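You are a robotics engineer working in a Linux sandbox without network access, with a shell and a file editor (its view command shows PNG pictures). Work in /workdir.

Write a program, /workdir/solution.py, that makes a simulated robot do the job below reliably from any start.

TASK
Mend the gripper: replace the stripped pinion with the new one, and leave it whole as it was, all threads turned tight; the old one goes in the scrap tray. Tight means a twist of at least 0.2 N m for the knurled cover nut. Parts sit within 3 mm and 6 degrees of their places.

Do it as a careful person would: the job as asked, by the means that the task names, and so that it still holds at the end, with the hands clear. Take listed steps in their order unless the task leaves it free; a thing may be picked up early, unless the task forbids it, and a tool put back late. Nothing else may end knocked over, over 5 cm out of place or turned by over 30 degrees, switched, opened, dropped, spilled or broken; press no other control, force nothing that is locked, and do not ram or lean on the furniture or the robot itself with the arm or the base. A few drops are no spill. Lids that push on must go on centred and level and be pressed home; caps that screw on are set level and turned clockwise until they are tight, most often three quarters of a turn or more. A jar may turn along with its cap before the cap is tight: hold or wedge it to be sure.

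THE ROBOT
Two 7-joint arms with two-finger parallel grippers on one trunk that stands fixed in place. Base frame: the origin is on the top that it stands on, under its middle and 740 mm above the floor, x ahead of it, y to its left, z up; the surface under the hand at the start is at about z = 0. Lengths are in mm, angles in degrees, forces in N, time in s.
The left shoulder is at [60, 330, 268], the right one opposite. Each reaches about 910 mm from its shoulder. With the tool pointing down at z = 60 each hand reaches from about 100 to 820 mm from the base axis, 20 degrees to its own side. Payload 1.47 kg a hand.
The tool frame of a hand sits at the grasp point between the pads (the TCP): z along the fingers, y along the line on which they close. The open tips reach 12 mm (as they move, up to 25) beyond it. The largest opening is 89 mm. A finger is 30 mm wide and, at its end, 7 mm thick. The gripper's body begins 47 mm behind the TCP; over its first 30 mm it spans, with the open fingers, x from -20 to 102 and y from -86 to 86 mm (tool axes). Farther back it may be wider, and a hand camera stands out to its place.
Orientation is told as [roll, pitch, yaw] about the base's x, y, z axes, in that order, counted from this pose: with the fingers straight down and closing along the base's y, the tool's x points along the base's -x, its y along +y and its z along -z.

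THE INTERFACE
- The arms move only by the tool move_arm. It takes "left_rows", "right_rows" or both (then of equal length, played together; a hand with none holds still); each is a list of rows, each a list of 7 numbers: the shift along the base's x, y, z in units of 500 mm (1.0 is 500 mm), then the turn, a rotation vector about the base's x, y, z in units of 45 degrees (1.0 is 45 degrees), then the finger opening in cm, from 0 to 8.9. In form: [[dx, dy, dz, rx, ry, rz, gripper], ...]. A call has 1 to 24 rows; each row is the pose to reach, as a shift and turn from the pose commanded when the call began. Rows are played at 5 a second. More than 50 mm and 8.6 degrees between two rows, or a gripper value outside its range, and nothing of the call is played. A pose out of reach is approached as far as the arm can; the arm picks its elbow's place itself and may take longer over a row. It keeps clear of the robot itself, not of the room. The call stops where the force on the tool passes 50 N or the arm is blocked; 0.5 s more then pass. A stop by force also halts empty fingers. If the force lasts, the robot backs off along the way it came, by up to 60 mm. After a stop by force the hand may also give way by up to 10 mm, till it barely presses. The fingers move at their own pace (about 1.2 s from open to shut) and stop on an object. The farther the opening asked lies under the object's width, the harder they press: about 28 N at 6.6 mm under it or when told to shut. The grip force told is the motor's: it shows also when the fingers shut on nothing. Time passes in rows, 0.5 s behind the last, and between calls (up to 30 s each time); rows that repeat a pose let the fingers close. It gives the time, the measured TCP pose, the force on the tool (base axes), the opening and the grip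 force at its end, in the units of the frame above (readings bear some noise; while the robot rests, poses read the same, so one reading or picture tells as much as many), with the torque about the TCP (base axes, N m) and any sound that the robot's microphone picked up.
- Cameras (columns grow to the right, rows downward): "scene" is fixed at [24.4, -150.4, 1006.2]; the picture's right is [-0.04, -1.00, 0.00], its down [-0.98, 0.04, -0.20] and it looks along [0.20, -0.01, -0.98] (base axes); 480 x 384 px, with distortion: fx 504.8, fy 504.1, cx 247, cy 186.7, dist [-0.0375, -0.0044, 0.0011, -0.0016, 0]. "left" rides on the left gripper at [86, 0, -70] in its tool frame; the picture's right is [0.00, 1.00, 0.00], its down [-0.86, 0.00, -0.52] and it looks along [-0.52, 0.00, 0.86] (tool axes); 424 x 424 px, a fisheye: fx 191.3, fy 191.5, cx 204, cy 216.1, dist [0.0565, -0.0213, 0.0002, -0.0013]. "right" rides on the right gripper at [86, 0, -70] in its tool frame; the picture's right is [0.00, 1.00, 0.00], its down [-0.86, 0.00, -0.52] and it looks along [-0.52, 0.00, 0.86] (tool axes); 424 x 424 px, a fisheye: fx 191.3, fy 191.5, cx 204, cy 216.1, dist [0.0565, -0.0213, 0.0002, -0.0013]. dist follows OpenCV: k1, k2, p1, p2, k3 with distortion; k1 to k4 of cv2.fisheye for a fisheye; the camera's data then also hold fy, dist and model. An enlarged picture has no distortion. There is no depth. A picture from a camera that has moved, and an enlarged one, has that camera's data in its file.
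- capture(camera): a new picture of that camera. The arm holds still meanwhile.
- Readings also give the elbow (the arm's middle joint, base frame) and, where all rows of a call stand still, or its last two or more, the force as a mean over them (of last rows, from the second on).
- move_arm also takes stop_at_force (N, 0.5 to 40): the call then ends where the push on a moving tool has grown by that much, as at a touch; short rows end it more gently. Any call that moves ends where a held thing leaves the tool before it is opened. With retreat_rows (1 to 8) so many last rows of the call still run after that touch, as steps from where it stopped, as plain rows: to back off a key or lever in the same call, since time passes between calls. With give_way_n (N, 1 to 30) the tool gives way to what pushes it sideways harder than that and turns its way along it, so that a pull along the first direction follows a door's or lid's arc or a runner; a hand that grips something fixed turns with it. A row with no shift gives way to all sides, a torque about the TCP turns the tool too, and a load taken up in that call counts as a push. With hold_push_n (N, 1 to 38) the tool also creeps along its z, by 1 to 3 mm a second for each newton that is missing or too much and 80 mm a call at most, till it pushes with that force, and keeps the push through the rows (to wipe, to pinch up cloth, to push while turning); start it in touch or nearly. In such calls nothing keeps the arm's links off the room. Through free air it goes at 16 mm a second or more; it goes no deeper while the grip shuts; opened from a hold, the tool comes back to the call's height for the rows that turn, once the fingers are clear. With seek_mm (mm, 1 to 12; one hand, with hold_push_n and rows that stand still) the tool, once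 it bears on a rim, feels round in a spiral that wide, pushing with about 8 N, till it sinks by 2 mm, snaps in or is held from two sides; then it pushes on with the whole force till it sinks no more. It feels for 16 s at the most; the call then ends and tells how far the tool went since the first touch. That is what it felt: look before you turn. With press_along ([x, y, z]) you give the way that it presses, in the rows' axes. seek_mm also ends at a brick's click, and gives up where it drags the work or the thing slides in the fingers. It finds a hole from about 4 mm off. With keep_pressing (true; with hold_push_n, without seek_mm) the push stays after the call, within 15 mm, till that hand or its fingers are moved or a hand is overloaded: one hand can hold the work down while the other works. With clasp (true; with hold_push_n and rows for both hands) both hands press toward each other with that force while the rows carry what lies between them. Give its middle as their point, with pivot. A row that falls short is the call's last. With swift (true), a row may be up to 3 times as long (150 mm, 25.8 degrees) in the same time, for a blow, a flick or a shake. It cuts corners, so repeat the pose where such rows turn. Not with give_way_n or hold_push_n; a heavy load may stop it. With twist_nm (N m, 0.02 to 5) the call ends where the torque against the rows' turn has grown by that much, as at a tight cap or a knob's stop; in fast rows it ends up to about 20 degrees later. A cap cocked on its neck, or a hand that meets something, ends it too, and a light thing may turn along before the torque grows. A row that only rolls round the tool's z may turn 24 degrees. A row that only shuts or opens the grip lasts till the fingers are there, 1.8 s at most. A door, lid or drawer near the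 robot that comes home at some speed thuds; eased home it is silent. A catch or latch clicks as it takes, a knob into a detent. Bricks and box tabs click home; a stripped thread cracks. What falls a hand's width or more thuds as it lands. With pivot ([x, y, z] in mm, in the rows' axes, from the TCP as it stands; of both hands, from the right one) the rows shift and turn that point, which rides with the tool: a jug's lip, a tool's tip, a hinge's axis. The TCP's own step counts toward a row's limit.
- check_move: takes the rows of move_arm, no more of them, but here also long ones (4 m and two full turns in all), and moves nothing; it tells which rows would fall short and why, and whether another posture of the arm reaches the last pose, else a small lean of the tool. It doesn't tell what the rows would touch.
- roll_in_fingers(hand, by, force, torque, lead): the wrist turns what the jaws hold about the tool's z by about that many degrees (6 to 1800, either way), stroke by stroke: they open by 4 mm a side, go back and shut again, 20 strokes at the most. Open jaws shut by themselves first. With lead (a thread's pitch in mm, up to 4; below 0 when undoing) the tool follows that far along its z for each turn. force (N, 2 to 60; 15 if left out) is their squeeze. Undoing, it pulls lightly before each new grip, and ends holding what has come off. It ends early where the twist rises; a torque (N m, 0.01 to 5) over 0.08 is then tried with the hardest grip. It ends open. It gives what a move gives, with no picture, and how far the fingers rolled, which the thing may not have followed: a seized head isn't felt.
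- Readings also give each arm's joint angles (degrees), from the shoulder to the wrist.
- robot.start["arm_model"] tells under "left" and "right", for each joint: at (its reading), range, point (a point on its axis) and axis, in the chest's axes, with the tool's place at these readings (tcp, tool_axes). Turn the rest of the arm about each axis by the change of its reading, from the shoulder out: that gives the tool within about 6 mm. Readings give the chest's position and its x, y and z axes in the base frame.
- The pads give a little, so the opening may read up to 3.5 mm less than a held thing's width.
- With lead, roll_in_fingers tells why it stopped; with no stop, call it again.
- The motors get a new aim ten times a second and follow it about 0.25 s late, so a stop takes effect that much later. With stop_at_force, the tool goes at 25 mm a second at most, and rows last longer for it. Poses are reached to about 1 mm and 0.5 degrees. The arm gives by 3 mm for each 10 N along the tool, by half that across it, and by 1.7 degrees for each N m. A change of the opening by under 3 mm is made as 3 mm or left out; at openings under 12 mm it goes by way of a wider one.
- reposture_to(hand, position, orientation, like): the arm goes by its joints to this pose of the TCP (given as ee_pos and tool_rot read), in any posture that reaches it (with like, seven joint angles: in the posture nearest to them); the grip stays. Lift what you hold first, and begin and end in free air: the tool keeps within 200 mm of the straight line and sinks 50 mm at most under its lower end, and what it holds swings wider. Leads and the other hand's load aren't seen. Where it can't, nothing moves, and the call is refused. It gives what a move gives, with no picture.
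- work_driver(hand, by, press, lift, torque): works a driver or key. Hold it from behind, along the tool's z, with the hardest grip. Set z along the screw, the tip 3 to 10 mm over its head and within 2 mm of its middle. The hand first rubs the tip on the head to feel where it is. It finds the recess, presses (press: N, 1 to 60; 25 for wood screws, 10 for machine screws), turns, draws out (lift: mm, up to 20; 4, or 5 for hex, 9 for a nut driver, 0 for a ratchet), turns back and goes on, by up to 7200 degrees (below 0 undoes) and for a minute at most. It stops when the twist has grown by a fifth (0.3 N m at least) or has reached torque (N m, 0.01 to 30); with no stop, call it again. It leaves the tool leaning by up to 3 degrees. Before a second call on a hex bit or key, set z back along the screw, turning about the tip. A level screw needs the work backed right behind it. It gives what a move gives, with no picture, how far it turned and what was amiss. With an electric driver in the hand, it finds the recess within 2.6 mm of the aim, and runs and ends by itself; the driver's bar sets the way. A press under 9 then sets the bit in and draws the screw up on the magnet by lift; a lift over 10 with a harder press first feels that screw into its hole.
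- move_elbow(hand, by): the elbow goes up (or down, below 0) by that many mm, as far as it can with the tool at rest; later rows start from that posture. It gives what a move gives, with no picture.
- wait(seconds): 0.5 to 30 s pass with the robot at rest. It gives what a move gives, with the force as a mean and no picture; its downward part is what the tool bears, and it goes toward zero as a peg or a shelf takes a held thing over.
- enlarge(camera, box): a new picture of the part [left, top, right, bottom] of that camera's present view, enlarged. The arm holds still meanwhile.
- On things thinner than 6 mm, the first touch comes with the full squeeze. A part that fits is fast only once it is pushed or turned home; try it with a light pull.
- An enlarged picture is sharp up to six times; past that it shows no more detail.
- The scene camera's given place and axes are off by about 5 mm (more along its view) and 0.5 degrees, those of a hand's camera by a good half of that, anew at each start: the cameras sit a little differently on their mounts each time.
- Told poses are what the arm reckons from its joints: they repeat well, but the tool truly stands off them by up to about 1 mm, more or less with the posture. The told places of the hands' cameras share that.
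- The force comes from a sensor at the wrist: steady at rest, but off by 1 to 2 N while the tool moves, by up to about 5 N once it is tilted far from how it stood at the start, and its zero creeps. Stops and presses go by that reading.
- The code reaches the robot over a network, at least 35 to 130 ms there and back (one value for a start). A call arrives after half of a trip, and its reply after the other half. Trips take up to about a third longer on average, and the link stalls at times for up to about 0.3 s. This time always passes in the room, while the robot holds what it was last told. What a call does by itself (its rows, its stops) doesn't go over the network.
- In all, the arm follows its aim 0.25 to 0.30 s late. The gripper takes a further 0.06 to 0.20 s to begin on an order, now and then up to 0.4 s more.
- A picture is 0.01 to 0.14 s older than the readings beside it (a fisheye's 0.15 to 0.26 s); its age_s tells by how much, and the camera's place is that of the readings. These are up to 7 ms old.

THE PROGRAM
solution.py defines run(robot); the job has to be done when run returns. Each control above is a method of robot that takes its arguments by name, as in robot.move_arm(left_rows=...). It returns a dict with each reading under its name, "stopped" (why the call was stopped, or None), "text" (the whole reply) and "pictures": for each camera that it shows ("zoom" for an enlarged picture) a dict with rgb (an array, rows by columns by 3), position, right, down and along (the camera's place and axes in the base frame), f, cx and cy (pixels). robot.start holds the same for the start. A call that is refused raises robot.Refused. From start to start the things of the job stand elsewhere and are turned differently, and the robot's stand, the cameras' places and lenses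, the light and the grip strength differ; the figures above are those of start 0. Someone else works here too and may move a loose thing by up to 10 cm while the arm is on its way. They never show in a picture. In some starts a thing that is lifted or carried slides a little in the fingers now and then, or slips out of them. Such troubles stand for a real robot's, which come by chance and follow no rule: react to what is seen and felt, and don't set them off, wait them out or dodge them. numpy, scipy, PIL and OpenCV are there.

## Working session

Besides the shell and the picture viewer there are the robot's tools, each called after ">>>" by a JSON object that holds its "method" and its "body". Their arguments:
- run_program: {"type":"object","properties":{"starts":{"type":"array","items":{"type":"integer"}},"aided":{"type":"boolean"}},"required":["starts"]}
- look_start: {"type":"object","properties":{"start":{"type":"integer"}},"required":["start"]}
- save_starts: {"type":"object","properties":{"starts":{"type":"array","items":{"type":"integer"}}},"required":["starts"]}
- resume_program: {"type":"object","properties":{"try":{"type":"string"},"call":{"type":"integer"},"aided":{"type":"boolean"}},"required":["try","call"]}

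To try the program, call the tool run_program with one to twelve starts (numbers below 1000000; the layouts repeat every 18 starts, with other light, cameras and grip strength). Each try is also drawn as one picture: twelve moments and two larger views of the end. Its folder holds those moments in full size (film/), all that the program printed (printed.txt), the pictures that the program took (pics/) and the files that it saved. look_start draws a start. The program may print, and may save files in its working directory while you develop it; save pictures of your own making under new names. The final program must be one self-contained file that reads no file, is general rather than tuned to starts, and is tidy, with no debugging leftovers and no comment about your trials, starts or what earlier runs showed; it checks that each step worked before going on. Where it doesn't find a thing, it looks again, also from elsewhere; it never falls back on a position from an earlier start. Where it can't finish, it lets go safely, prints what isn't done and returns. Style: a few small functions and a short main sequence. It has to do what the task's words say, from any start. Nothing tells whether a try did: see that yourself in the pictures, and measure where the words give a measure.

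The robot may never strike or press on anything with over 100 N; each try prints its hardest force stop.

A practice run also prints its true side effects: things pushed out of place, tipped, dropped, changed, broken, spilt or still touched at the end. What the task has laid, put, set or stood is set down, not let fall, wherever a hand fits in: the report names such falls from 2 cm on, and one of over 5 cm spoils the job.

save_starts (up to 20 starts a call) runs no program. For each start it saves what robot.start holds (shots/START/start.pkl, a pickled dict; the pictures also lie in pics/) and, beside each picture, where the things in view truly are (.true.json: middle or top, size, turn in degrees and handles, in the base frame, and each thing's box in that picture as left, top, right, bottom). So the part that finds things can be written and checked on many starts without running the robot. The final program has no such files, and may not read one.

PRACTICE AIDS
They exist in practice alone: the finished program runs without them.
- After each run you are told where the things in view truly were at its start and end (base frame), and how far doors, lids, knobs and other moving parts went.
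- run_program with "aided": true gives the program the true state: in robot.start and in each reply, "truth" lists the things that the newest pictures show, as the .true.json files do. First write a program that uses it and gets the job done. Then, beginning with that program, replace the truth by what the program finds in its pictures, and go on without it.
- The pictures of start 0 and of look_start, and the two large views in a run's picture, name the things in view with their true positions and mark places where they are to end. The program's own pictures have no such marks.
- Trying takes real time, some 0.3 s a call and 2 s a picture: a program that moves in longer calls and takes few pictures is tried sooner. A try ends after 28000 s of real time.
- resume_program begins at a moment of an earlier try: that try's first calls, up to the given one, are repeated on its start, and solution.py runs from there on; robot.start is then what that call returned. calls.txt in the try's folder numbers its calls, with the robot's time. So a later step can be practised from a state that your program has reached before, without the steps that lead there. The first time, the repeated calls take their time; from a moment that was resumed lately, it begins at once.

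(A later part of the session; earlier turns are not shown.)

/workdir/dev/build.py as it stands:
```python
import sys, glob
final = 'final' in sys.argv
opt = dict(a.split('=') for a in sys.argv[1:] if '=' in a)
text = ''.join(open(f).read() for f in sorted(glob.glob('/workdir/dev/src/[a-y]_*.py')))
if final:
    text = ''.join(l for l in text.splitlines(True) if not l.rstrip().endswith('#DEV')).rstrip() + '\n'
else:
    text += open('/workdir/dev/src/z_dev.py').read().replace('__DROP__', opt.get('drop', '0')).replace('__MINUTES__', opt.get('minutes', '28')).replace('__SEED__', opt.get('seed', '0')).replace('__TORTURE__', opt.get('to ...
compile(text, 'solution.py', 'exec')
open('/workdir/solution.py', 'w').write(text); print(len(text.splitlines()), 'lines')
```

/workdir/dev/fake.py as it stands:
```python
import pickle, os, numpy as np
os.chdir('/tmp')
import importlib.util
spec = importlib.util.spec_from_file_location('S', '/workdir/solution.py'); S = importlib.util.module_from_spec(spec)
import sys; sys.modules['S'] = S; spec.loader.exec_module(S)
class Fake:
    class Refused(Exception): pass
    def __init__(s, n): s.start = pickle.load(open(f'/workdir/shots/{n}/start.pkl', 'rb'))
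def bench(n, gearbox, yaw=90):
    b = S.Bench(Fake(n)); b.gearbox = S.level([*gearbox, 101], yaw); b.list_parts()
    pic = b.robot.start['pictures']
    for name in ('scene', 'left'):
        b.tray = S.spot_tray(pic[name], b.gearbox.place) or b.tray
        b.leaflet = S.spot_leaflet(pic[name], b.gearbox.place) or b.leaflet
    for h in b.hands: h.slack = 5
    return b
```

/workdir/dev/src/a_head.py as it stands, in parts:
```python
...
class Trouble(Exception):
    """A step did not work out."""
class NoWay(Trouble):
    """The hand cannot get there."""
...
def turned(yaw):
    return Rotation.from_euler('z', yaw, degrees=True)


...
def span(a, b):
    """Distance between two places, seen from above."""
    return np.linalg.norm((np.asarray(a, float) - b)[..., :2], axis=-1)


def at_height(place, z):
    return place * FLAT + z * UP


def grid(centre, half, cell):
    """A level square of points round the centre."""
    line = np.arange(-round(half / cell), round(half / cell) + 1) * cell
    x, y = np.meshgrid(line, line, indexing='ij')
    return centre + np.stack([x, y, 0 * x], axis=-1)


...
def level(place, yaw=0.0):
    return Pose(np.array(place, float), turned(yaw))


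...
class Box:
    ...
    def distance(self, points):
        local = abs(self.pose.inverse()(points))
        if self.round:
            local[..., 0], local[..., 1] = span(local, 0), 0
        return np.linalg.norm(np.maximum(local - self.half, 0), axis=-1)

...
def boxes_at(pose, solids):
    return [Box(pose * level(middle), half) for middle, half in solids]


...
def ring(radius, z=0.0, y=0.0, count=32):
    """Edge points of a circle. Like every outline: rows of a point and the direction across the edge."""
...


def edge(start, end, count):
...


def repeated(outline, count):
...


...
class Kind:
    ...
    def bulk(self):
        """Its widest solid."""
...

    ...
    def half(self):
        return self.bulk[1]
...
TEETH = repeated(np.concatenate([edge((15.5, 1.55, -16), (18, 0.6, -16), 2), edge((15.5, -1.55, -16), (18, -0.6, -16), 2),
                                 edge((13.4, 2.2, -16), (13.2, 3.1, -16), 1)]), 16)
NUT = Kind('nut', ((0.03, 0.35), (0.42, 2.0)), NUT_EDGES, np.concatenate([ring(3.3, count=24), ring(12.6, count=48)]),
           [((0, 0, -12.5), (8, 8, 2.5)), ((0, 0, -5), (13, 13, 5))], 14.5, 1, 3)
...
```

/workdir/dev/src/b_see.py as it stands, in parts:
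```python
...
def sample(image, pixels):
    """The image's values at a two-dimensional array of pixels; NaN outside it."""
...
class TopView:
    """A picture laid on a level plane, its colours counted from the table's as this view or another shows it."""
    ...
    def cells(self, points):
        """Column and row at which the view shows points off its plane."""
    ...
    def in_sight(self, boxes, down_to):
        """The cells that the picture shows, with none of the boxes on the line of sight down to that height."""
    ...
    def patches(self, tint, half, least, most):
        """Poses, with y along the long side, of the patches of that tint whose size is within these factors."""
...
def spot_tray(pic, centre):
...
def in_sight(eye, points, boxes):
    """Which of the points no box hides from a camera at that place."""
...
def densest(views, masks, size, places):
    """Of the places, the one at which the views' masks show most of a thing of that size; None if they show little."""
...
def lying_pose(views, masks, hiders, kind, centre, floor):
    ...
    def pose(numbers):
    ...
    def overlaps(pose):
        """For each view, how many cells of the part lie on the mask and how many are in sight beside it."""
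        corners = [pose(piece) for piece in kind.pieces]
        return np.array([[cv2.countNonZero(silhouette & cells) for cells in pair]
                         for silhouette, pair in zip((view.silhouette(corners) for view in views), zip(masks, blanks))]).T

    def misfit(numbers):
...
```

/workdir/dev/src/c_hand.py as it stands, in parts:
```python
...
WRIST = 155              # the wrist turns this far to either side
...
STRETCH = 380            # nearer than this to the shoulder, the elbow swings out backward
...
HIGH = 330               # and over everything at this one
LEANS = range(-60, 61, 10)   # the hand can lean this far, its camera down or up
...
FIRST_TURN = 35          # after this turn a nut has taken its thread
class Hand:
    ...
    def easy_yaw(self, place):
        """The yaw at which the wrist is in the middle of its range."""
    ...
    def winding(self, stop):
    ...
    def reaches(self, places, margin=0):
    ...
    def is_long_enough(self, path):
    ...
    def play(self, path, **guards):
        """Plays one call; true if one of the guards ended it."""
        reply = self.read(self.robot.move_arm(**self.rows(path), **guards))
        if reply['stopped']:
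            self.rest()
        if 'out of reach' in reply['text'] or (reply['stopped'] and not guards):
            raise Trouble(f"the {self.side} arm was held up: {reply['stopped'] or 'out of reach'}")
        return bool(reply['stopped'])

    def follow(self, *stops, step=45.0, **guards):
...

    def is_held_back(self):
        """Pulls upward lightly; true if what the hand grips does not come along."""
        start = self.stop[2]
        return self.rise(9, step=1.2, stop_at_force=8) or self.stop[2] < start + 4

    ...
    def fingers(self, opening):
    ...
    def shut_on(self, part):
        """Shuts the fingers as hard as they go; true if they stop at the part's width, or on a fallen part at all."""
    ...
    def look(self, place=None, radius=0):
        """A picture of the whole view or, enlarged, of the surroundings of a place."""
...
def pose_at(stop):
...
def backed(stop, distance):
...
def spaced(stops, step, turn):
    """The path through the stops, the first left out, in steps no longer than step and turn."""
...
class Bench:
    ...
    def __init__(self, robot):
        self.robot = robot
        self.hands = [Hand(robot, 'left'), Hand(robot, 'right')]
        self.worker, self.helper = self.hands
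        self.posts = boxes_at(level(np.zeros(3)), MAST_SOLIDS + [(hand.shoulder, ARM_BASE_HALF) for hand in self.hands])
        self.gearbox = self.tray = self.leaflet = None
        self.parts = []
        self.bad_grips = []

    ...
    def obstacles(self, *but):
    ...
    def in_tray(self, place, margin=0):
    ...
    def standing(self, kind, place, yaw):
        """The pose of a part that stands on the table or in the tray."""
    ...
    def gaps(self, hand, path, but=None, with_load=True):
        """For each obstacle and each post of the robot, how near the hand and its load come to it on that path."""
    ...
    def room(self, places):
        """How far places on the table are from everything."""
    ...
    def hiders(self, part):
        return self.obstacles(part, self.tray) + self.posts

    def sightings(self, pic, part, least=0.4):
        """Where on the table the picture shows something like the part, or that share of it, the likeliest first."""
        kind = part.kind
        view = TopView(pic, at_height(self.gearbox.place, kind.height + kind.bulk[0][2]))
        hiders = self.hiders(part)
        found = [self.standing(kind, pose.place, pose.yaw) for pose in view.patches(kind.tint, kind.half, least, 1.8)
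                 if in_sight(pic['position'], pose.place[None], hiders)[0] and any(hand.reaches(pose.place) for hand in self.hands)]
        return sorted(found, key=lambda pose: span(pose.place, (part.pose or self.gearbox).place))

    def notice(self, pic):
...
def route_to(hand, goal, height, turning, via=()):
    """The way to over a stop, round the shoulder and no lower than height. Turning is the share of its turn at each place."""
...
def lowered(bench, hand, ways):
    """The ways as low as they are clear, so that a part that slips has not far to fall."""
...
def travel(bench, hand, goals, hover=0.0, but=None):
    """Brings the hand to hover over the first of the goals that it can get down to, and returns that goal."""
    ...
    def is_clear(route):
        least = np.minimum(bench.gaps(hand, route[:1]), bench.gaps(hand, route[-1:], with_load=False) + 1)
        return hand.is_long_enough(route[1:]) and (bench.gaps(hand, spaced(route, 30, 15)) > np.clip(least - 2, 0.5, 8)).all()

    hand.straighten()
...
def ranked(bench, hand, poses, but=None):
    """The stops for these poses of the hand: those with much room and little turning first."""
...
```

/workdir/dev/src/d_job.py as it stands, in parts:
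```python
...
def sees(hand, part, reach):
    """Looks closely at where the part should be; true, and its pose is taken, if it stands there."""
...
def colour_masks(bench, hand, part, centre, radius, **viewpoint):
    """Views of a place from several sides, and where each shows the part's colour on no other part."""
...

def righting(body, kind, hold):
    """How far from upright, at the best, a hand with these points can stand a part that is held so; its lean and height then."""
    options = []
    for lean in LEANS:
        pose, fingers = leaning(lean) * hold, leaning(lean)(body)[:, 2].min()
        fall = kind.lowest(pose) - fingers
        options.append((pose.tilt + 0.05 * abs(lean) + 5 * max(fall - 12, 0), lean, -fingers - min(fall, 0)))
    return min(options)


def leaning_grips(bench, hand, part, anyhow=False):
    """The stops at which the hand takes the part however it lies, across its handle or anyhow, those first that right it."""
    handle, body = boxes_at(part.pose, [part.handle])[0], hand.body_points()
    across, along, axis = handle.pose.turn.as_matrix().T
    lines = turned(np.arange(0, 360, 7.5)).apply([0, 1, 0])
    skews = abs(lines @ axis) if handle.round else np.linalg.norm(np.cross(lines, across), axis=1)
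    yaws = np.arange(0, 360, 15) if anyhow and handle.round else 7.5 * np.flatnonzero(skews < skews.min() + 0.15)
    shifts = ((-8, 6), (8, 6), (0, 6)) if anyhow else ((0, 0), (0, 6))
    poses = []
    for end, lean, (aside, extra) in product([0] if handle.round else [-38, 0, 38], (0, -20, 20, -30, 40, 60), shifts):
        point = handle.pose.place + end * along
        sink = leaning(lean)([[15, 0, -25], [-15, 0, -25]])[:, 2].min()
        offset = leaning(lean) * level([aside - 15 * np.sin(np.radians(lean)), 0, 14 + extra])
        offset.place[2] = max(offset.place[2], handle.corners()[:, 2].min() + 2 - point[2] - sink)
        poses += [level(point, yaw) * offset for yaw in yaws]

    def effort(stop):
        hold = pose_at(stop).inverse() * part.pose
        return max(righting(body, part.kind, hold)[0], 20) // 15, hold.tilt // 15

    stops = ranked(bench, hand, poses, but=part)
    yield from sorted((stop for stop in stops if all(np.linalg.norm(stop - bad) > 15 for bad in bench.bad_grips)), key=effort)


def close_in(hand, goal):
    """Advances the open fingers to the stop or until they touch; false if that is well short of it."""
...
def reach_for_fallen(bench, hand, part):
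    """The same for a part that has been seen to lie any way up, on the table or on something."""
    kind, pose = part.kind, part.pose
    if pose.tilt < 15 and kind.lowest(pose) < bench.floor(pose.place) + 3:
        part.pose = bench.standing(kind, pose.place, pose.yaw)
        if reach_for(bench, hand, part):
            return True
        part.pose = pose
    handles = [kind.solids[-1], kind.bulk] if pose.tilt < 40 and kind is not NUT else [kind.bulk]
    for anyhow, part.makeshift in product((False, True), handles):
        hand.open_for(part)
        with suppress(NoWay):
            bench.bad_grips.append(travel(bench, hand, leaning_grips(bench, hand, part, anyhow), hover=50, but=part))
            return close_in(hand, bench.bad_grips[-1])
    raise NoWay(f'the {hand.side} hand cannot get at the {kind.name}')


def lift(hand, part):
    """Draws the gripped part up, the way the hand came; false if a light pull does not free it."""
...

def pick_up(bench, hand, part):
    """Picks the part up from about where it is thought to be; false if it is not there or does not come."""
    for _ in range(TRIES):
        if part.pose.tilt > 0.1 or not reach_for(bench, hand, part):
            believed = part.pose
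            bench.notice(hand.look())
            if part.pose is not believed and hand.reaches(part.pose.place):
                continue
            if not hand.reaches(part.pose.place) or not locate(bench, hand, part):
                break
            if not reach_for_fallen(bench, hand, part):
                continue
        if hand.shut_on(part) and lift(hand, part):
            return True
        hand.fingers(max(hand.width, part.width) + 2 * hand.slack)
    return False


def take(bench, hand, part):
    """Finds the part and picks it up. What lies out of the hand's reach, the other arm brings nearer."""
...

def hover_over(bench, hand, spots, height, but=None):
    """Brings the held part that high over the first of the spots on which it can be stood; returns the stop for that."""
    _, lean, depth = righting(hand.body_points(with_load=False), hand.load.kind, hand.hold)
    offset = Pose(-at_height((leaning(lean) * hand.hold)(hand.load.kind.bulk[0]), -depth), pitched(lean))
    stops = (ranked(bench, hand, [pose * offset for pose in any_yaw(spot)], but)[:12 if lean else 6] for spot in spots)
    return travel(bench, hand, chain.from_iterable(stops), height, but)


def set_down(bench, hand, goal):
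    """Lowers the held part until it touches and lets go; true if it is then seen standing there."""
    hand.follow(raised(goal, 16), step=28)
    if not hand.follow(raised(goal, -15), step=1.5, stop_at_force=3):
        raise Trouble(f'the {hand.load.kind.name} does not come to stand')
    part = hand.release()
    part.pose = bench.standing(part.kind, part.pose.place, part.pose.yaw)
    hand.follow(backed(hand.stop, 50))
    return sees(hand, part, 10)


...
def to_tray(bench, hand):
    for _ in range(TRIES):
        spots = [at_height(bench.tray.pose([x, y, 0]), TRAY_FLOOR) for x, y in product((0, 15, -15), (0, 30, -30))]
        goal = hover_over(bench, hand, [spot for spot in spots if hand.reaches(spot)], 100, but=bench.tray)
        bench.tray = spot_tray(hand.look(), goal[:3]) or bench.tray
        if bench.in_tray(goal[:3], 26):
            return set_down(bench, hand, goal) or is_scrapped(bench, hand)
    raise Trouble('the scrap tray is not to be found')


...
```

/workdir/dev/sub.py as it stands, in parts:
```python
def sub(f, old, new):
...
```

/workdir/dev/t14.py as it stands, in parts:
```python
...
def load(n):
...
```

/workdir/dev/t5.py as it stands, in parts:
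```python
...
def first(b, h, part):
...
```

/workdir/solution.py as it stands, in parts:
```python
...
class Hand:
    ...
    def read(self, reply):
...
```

```bash
cd /workdir/dev; cat > e13.py <<'EOF'
from sub import sub
sub('c', """        if 'out of reach' in reply['text'] or (reply['stopped'] and not guards):
            raise Trouble(f"the {self.side} arm was held up: {reply['stopped'] or 'out of reach'}")
""", """        if reply['stopped'] and not guards:
            raise Trouble(f"the {self.side} arm was held up: {reply['stopped']}")
        if 'out of reach' in reply['text']:
            raise NoWay(f'the {self.side} arm does not reach that far')
""")
sub('c', """    def is_held_back(self):""", """    def back_away(self, stop):
        \"\"\"Draws the empty hand back from that stop along its axis, as far as the arm reaches.\"\"\"
        with suppress(NoWay):
            self.follow(backed(stop, 50), step=25)

    def is_held_back(self):""")
sub('c', """        return self.obstacles(part, self.tray) + self.posts
""", """        loads = [box for hand in self.hands if hand.load for box in boxes_at(hand.pose * hand.hold, hand.load.kind.solids)]
        return self.obstacles(part, self.tray) + self.posts + loads
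""")
sub('d', """def righting(body, kind, hold):""", """def righting(body, kind, hold, leans=LEANS):""")
sub('d', """    for lean in LEANS:
        pose, fingers""", """    for lean in leans:
        pose, fingers""")
sub('d', """def pick_up(bench, hand, part):""", """def grab(hand, part):
    \"\"\"Shuts the fingers on the part and lifts it; if it does not come, the hand draws back without it.\"\"\"
    start = hand.stop
    with suppress(Slipped):
        if hand.shut_on(part) and lift(hand, part):
            return True
    hand.fingers(max(hand.width, part.width) + 2 * hand.slack)
    hand.back_away(start)
    return False


def pick_up(bench, hand, part):""")
sub('d', """        if hand.shut_on(part) and lift(hand, part):
            return True
        hand.fingers(max(hand.width, part.width) + 2 * hand.slack)
    return False


def take(""", """        if grab(hand, part):
            return True
    return False


def take(""")
sub('d', """def hover_over(bench, hand, spots, height, but=None):""", """def hover_over(bench, hand, spots, height, but=None, leans=LEANS):""")
sub('d', """hand.load.kind, hand.hold)
    offset""", """hand.load.kind, hand.hold, leans)
    offset""")
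sub('d', """    hand.follow(backed(hand.stop, 50))
    return sees(hand, part, 10)""", """    hand.back_away(hand.stop)
    return sees(hand, part, 10)""")
sub('d', """100, but=bench.tray)
        bench.tray = spot_tray(hand.look(), goal[:3]) or bench.tray
        if bench.in_tray(goal[:3], 26):""", """100, but=bench.tray, leans=[0])
        bench.tray = spot_tray(hand.look(), goal[:3]) or bench.tray
        if bench.in_tray((pose_at(goal) * hand.hold)(bench.old.kind.bulk[0]), 26):""")
EOF
python3 e13.py && python3 build.py && cat sub.py; grep -n "NoWay" src/d_job.py
```

```text
1675 lines
def sub(f, old, new):
    f = {'a': 'a_head', 'b': 'b_see', 'c': 'c_hand', 'd': 'd_job', 'z': 'z_dev'}[f]; f = f'/workdir/dev/src/{f}.py'
    t = open(f).read(); assert t.count(old) == 1, (f, old[:60], t.count(old)); open(f, 'w').write(t.replace(old, new))
11:        except NoWay:
35:        with suppress(NoWay):
99:        raise NoWay(f'the {hand.side} camera cannot be brought round the {part.kind.name}')
202:    with suppress(NoWay):
222:        with suppress(NoWay):
225:    raise NoWay(f'the {hand.side} hand cannot get at the {kind.name}')
273:        with suppress(NoWay):
529:    except NoWay:
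```

```bash
cd /workdir/dev; cat > e14.py <<'EOF'
from sub import sub
sub('d', """    \"\"\"Picks the part up from about where it is thought to be; false if it is not there or does not come.\"\"\"""",
 """    \"\"\"Tries to pick the part up from about where it is thought to be.\"\"\"""")
sub('d', """        if grab(hand, part):
            return True
    return False
""", """        if grab(hand, part):
            break
""")
sub('d', """            if pick_up(bench, hand, part):
                return
""", """            pick_up(bench, hand, part)
        if hand.load is part:
            return
""")
EOF
python3 e14.py && python3 build.py final && cat > unused.py <<'EOF'
import ast, re, collections
src = open('/workdir/solution.py').read(); tree = ast.parse(src)
names = set()
for n in ast.walk(tree):
    if isinstance(n, (ast.FunctionDef, ast.ClassDef)): names.add(n.name)
    if isinstance(n, (ast.Import, ast.ImportFrom)): names |= {(a.asname or a.name) for a in n.names}
for n in tree.body:
    if isinstance(n, ast.Assign):
        for t in n.targets: names |= {x.id for x in ast.walk(t) if isinstance(x, ast.Name)}
for n in sorted(names):
    if len(re.findall(r'\b' + n + r'\b', src)) < 2: print('unused', n)
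for f in ast.walk(tree):
    if isinstance(f, ast.FunctionDef):
        loads = {x.id for x in ast.walk(f) if isinstance(x, ast.Name) and isinstance(x.ctx, ast.Load)}
        stores = {x.id for x in ast.walk(f) if isinstance(x, ast.Name) and isinstance(x.ctx, ast.Store)} | {a.arg for a in f.args.args}
        for s in stores - loads - {'_', 'self'}: print('unused local', f.name, s)
        if f.end_lineno - f.lineno > 21: print('long', f.name, f.end_lineno - f.lineno + 1)
print(collections.Counter(len(l) // 5 * 5 for l in src.splitlines() if len(l) > 115))
print([w for w in ('dev_', 'DEV', 'open(', 'truth', 'pickle') if w in src])
EOF
python3 unused.py; awk 'length > 120 {print FILENAME": "FNR": "length}' src/[a-d]*.py | wc -l
```

```text
1505 lines
unused __call__
unused __mul__
unused run
long lying_pose 26
Counter({115: 22, 120: 15, 125: 11, 130: 4})
[]
31
```

```bash
cd /workdir/dev; awk 'length > 120 && !/#DEV$/ {print FILENAME":"FNR":"$0}' src/[a-d]*.py | sed 's#src/##'
```

```text
a_head.py:226:TEETH = repeated(np.concatenate([edge((15.5, 1.55, -16), (18, 0.6, -16), 2), edge((15.5, -1.55, -16), (18, -0.6, -16), 2),
a_head.py:235:                  np.concatenate([ring(4.2, -0.2), ring(8.05, -0.8), TEETH]), np.concatenate([ring(4.65), ring(7.25), TEETH]),
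b_see.py:134:                feet.append((back.min() + np.ptp(ends), gaze * level([back.min() + 3, (ends.min() + ends.max()) / 2, 0])))
b_see.py:223:    votes = np.nan_to_num([sample(cv2.GaussianBlur(mask.astype(np.float32), (0, 0), size / 4 / view.cell), view.cells(places))
b_see.py:231:    """The pose, any way up and near the centre, in which a part best covers the views' masks; None if it covers little."""
b_see.py:241:                         for silhouette, pair in zip((view.silhouette(corners) for view in views), zip(masks, blanks))]).T
b_see.py:251:    fits = [differential_evolution(misfit, [*shifts, (-200, 200), tilts, (-100, 100)], maxiter=80, popsize=10, tol=0.002,
c_hand.py:169:        self.read(self.robot.move_arm(**{self.side + '_rows': [[0, 0, 0, 0, 0, 0, self.opening / 10]] * count}, **options))
c_hand.py:300:        return np.min([box.distance(at_height(places, 10)) for box in [*self.obstacles(), *self.posts, self.tray]], axis=0)
c_hand.py:303:        loads = [box for hand in self.hands if hand.load for box in boxes_at(hand.pose * hand.hold, hand.load.kind.solids)]
c_hand.py:312:                 if in_sight(pic['position'], pose.place[None], hiders)[0] and any(hand.reaches(pose.place) for hand in self.hands)]
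c_hand.py:327:    """The way to over a stop, round the shoulder and no lower than height. Turning is the share of its turn at each place."""
c_hand.py:351:    """Ways to over a stop, the hand turning all along, at the beginning or at the end; with a load, the low ones first."""
c_hand.py:354:        ways = lowered(bench, hand, [route_to(hand, goal, 0, turning, via) for via in [[], *vias] for turning in turnings])
c_hand.py:377:        return hand.is_long_enough(route[1:]) and (bench.gaps(hand, spaced(route, 30, 15)) > np.clip(least - 2, 0.5, 8)).all()
c_hand.py:395:        return room - 0.5 * span(stop[:3], middle) - 0.01 * abs(stop[3] - hand.stop[3]) - 0.015 * abs(hand.winding(stop))
c_hand.py:405:    places = [hand.shoulder + turned(bearing + hand.sign * aside).apply([STRETCH, 0, HIGH + 70]) for aside in (70, 55, 40, 25, 10)]
d_job.py:33:        poses = [level(at_height(centre + share * easier, z + rise), hand.easy_yaw(centre) + winding + off) * level([0, y, 0])
d_job.py:112:    """Looks from afar, then closely, round where the part should be; true, and its pose is taken, if it lies there anyhow."""
d_job.py:120:    views, masks = colour_masks(bench, hand, part, centre, 1.3 * kind.half[1] + 20, height=centre[2] + 90, aside=120, hiders=hiders)
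d_job.py:141:    """The stops at which the upright hand takes the standing part, the best first: the cover lengthwise if there is room."""
d_job.py:152:    """How far from upright, at the best, a hand with these points can stand a part that is held so; its lean and height then."""
d_job.py:162:    """The stops at which the hand takes the part however it lies, across its handle or anyhow, those first that right it."""
d_job.py:182:    yield from sorted((stop for stop in stops if all(np.linalg.norm(stop - bad) > 15 for bad in bench.bad_grips)), key=effort)
d_job.py:280:    """Takes the part and delivers it. One that is lost on the way is taken again; one that had toppled is first stood up."""
d_job.py:302:    """Brings the held part that high over the first of the spots on which it can be stood; returns the stop for that."""
d_job.py:402:              if abs(hand.winding(stop)) < WRIST - FIRST_TURN * (kind is NUT) and bench.gaps(hand, [stop], with_load=False).min() > 0]
d_job.py:456:    """Feels the held nut onto its stud and gives it a first turn; lets go, and is true, if it then withstands a pull."""
```

```bash
cd /workdir/dev; cp -r src src_bak_038; cat > e15.py <<'EOF'
from sub import sub
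sub('a', """TEETH = repeated(np.concatenate([edge((15.5, 1.55, -16), (18, 0.6, -16), 2), edge((15.5, -1.55, -16), (18, -0.6, -16), 2),
                                 edge((13.4""", """TEETH = repeated(np.concatenate([edge((15.5, 1.55, -16), (18, 0.6, -16), 2),
                                 edge((15.5, -1.55, -16), (18, -0.6, -16), 2),
                                 edge((13.4""")
sub('a', """ring(8.05, -0.8), TEETH]), np.concatenate([ring(4.65)""", """ring(8.05, -0.8), TEETH]),
                  np.concatenate([ring(4.65)""")
sub('b', """                feet.append((back.min() + np.ptp(ends), gaze * level([back.min() + 3, (ends.min() + ends.max()) / 2, 0])))
""", """                middle = [back.min() + 3, (ends.min() + ends.max()) / 2, 0]
                feet.append((back.min() + np.ptp(ends), gaze * level(middle)))
""")
sub('b', """    votes = np.nan_to_num([sample(cv2.GaussianBlur(mask.astype(np.float32), (0, 0), size / 4 / view.cell), view.cells(places))
                           for view, mask in zip(views, masks)]).reshape(len(views), -1)
""", """    blurred = [cv2.GaussianBlur(mask.astype(np.float32), (0, 0), size / 4 / views[0].cell) for mask in masks]
    votes = np.nan_to_num([sample(mask, view.cells(places)).ravel() for view, mask in zip(views, blurred)])
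""")
sub('b', '''"""The pose, any way up and near the centre, in which a part best covers the views' masks; None if it covers little."""''',
 '''"""The pose, any way up and near the centre, in which a part best covers the views' masks; None if none does."""''')
sub('b', """        return np.array([[cv2.countNonZero(silhouette & cells) for cells in pair]
                         for silhouette, pair in zip((view.silhouette(corners) for view in views), zip(masks, blanks))]).T
""", """        shapes = [view.silhouette(corners) for view in views]
        return np.array([[cv2.countNonZero(a & b) for a, b in zip(shapes, cells)] for cells in (masks, blanks)])
""")
sub('b', """    fits = [differential_evolution(misfit, [*shifts, (-200, 200), tilts, (-100, 100)], maxiter=80, popsize=10, tol=0.002,
                                   polish=False, seed=1) for tilts in ((-10, 45), (45, 135), (135, 190))]
""", """    fits = [differential_evolution(misfit, [*shifts, (-200, 200), tilts, (-100, 100)],
                                   maxiter=80, popsize=10, tol=0.002, polish=False, seed=1)
            for tilts in ((-10, 45), (45, 135), (135, 190))]
""")
sub('c', """        self.read(self.robot.move_arm(**{self.side + '_rows': [[0, 0, 0, 0, 0, 0, self.opening / 10]] * count}, **options))
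""", """        rows = [[0, 0, 0, 0, 0, 0, self.opening / 10]] * count
        self.read(self.robot.move_arm(**{self.side + '_rows': rows}, **options))
""")
sub('c', """        return np.min([box.distance(at_height(places, 10)) for box in [*self.obstacles(), *self.posts, self.tray]], axis=0)
""", """        boxes = [*self.obstacles(), *self.posts, self.tray]
        return np.min([box.distance(at_height(places, 10)) for box in boxes], axis=0)
""")
sub('c', """        loads = [box for hand in self.hands if hand.load for box in boxes_at(hand.pose * hand.hold, hand.load.kind.solids)]
        return self.obstacles(part, self.tray) + self.posts + loads
""", """        loads = [boxes_at(hand.pose * hand.hold, hand.load.kind.solids) for hand in self.hands if hand.load]
        return [*self.obstacles(part, self.tray), *self.posts, *chain(*loads)]
""")
sub('c', """        found = [self.standing(kind, pose.place, pose.yaw) for pose in view.patches(kind.tint, kind.half, least, 1.8)
                 if in_sight(pic['position'], pose.place[None], hiders)[0] and any(hand.reaches(pose.place) for hand in self.hands)]
""", """        found = [self.standing(kind, pose.place, pose.yaw) for pose in view.patches(kind.tint, kind.half, least, 1.8)
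                 if in_sight(pic['position'], pose.place[None], hiders)[0]
                 and any(hand.reaches(pose.place) for hand in self.hands)]
""")
sub('c', '''"""The way to over a stop, round the shoulder and no lower than height. Turning is the share of its turn at each place."""''',
 '''"""The way to over a stop, round the shoulder and no lower than height; turning is the share of the turn done."""''')
sub('c', '''"""Ways to over a stop, the hand turning all along, at the beginning or at the end; with a load, the low ones first."""''',
 '''"""Ways to over a stop, the hand turning all along, early or late; with a load, the low ones first."""''')
sub('c', """        ways = lowered(bench, hand, [route_to(hand, goal, 0, turning, via) for via in [[], *vias] for turning in turnings])
""", """        ways = [route_to(hand, goal, 0, turning, via) for via, turning in product([[], *vias], turnings)]
        ways = lowered(bench, hand, ways)
""")
sub('c', """        least = np.minimum(bench.gaps(hand, route[:1]), bench.gaps(hand, route[-1:], with_load=False) + 1)
        return hand.is_long_enough(route[1:]) and (bench.gaps(hand, spaced(route, 30, 15)) > np.clip(least - 2, 0.5, 8)).all()
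""", """        at_ends = np.minimum(bench.gaps(hand, route[:1]), bench.gaps(hand, route[-1:], with_load=False) + 1)
        least = np.clip(at_ends - 2, 0.5, 8)
        return hand.is_long_enough(route[1:]) and (bench.gaps(hand, spaced(route, 30, 15)) > least).all()
""")
sub('c', """        return room - 0.5 * span(stop[:3], middle) - 0.01 * abs(stop[3] - hand.stop[3]) - 0.015 * abs(hand.winding(stop))
""", """        turning = 0.01 * abs(stop[3] - hand.stop[3]) + 0.015 * abs(hand.winding(stop))
        return room - 0.5 * span(stop[:3], middle) - turning
""")
sub('c', """    places = [hand.shoulder + turned(bearing + hand.sign * aside).apply([STRETCH, 0, HIGH + 70]) for aside in (70, 55, 40, 25, 10)]
""", """    places = hand.shoulder + turned(bearing + hand.sign * np.arange(70, 0, -15)).apply([STRETCH, 0, HIGH + 70])
""")
sub('d', """        poses = [level(at_height(centre + share * easier, z + rise), hand.easy_yaw(centre) + winding + off) * level([0, y, 0])
""", """        yaw = hand.easy_yaw(centre) + winding
        poses = [level(at_height(centre + share * easier, z + rise), yaw + off) * level([0, y, 0])
""")
sub('d', '''"""Looks from afar, then closely, round where the part should be; true, and its pose is taken, if it lies there anyhow."""''',
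 '''"""Looks from afar, then closely, round where the part should be; true, and its pose is taken, if it lies there."""''')
sub('d', """    views, masks = colour_masks(bench, hand, part, centre, 1.3 * kind.half[1] + 20, height=centre[2] + 90, aside=120, hiders=hiders)
""", """    views, masks = colour_masks(bench, hand, part, centre, 1.3 * kind.half[1] + 20,
                                height=centre[2] + 90, aside=120, hiders=hiders)
""")
sub('d', '''"""The stops at which the upright hand takes the standing part, the best first: the cover lengthwise if there is room."""''',
 '''"""The stops at which the upright hand takes the standing part, the best first: the cover lengthwise if it can."""''')
sub('d', '''"""How far from upright, at the best, a hand with these points can stand a part that is held so; its lean and height then."""''',
 '''"""How near to upright a hand with these points can stand a part that is held so; its lean and height then."""''')
sub('d', '''"""The stops at which the hand takes the part however it lies, across its handle or anyhow, those first that right it."""''',
 '''"""The stops at which the hand takes the part as it lies, across its handle or anyhow; first those that right it."""''')
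sub('d', """    stops = ranked(bench, hand, poses, but=part)
    yield from sorted((stop for stop in stops if all(np.linalg.norm(stop - bad) > 15 for bad in bench.bad_grips)), key=effort)
""", """    def is_untried(stop):
        return all(np.linalg.norm(stop - tried) > 15 for tried in bench.tried_grips)

    yield from sorted(filter(is_untried, ranked(bench, hand, poses, but=part)), key=effort)
""")
sub('d', """            bench.bad_grips.append(travel(bench, hand, leaning_grips(bench, hand, part, anyhow), hover=50, but=part))
            return close_in(hand, bench.bad_grips[-1])
""", """            goal = travel(bench, hand, leaning_grips(bench, hand, part, anyhow), hover=50, but=part)
            bench.tried_grips.append(goal)
            return close_in(hand, goal)
""")
sub('c', "self.bad_grips = []", "self.tried_grips = []")
sub('d', '''"""Takes the part and delivers it. One that is lost on the way is taken again; one that had toppled is first stood up."""''',
 '''"""Takes the part and delivers it. One that is lost on the way is taken again, and stood up if it had toppled."""''')
sub('d', '''"""Brings the held part that high over the first of the spots on which it can be stood; returns the stop for that."""''',
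 '''"""Brings the held part that high over the first of the spots on which it can be stood; returns the stop there."""''')
sub('d', """              if abs(hand.winding(stop)) < WRIST - FIRST_TURN * (kind is NUT) and bench.gaps(hand, [stop], with_load=False).min() > 0]
""", """              if abs(hand.winding(stop)) < WRIST - FIRST_TURN * (kind is NUT)
              and bench.gaps(hand, [stop], with_load=False).min() > 0]
""")
sub('d', '''"""Feels the held nut onto its stud and gives it a first turn; lets go, and is true, if it then withstands a pull."""''',
 '''"""Feels the held nut onto its stud and gives it a first turn; lets go, and is true, if it withstands a pull."""''')
EOF
python3 e15.py && python3 build.py && awk 'length > 120 && !/#DEV$/ {print FILENAME":"FNR":"$0}' src/[a-d]*.py; timeout 200 python3 t11.py | tail -3; cat t17.py | head -40
```

```text
1691 lines
3 [139. 139. 138. 138. 138. 133. 133. 126. 106. 106. 106. 106.  97.  97.  97.  70.  70.  70.  70.  70.  70.  70.] True 0.4
4 [139. 139. 138. 138. 138. 134. 133. 133. 127. 124. 124. 107. 106.  99.  74.  74.  70.  70.  70.  70.  70.  70.] True 0.5
5 [139. 139. 138. 138. 138. 138. 134. 133. 133. 125. 106. 106. 106. 106. 106. 106. 106. 106.  70.  70.  70.  70.] True 0.5
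from fake import *
import glob, cv2, re, time, sys
np.set_printoptions(precision=2, suppress=True, linewidth=200)
S.dev_log = print
def view(d):
    v = S.TopView.__new__(S.TopView); n = len(d['tint'])
    v.tint, v.eye, v.cell = d['tint'].astype(np.float32), d['eye'], d['cell']
    v.points = S.grid(d['corner'] + np.array([1,1,0]) * (n-1)/2 * v.cell, (n-1)/2*v.cell, v.cell); return v
K = {k.name: k for k in (S.NUT, S.COVER, S.OLD_PINION, S.NEW_PINION)}
for f in sys.argv[1:]:
    f = f'/workdir/runs/{f}.pkl'
    d = pickle.load(open(f,'rb')); views = [view(x) for x in d['views']]; kind = K[d['kind']]
    log = open(os.path.dirname(f) + '/log.txt').read()
    m = re.search(r'CAL \[.*?\] \[(.*?)\] (\S+)', log); G = S.level([float(x) for x in m[1].split()], float(m[2]))
    hiders = S.boxes_at(G, S.GEARBOX_SOLIDS[1:]) + (S.boxes_at(G, S.COVER.solids) if kind is S.NUT else [])
    hiders = [b for b in hiders if b.distance(d['centre']) > 0]
    masks = d['masks']
    if d['floor']:
        tint = np.add(kind.tint, [[0,0],[1,0]]); masks = [(v.mask(tint) & ~v.mask(S.TRAY_TINT)).astype(np.uint8) for v in views]
    t = time.time(); p = S.lying_pose(views, masks, hiders, kind, d['centre'], d['floor']); print('    ', f[-22:], d['truth'], p is not None, round(time.time()-t,1))
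```

```bash
cd /workdir/dev; timeout 250 python3 t17.py 037_start63/lie030 037_start69/lie045 2>&1 | cut -c1-220; cat > t18.py <<'EOF'
from fake import *
S.dev_log = print
def view(d):
    v = S.TopView.__new__(S.TopView); n = len(d['tint'])
    v.tint, v.eye, v.cell = d['tint'].astype(np.float32), d['eye'], d['cell']
    v.points = S.grid(d['corner'] + np.array([1,1,0]) * (n-1)/2 * v.cell, (n-1)/2*v.cell, v.cell); return v
d = pickle.load(open('/workdir/runs/037_start63/lie030.pkl','rb')); views = [view(x) for x in d['views']]
places = (S.grid(d['centre'] * S.FLAT, 125, 5).reshape(-1, 1, 3) + np.arange(5, 125, 5)[:, None] * S.UP).reshape(-1, 3)
print(S.densest(views, d['masks'], 36, places))
print(np.array([60,330,0]) + S.turned(-60 + 1 * np.arange(70, 0, -15)).apply([S.STRETCH, 0, S.HIGH + 70]))
EOF
python3 t18.py; timeout 200 python3 t16.py 2>&1 | tail -4; python3 build.py final; python3 unused.py
```

```text
LYING lie001 stripped pinion centre [ 346.38 -191.7    14.69] tilt 115.33982926809365 axis [-0.11  0.9  -0.43] yaw -57.533363279423725 low 0.0 shares [0.93 0.82 0.75 0.85] [-372.04 -436.66 -363.7 ] 
     037_start63/lie030.pkl TRUE [346.0, -192.0] top 40.0 yaw -9.0 tilt 114 True 2.9
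LYING lie002 new pinion centre [184.95 -27.2   14.18] tilt 119.45755020318916 axis [ 0.26 -0.83 -0.49] yaw 63.888783682073495 low 0.0 shares [0.86 0.97 0.9  0.7 ] [-303.63 -360.29 -332.01] 
     037_start69/lie045.pkl TRUE [184.0, -27.0] top 42.0 yaw 173.0 tilt 123 True 2.6
DENSEST [ 345.4 -196.9   15. ] [0.74 0.84 0.86 0.73]
[ 345.4 -196.9   15. ]
[[434.23 395.99 400.  ]
 [438.55 296.88 400.  ]
 [417.08 200.03 400.  ]
 [371.28 112.04 400.  ]
 [304.26  38.9  400.  ]]
037_start66 [(-2, 0, 0), (0, -3, 0), (-2, -3, 1)]
037_start67 [(3, 1, 0), (3, 0, 0), (3, 0, 0)]
037_start69 [(-2, -5, 1), (-2, -7, 0), (-2, -7, 0)]
037_start71 [(-2, -2, -1), (-2, -4, 0), (-1, -4, -1)]
1521 lines
unused __call__
unused __mul__
unused run
long lying_pose 27
long leaning_grips 24
Counter({115: 28, 120: 3})
[]
```

```bash
cd /workdir/dev; python3 build.py minutes=70
```

```text
1691 lines
```

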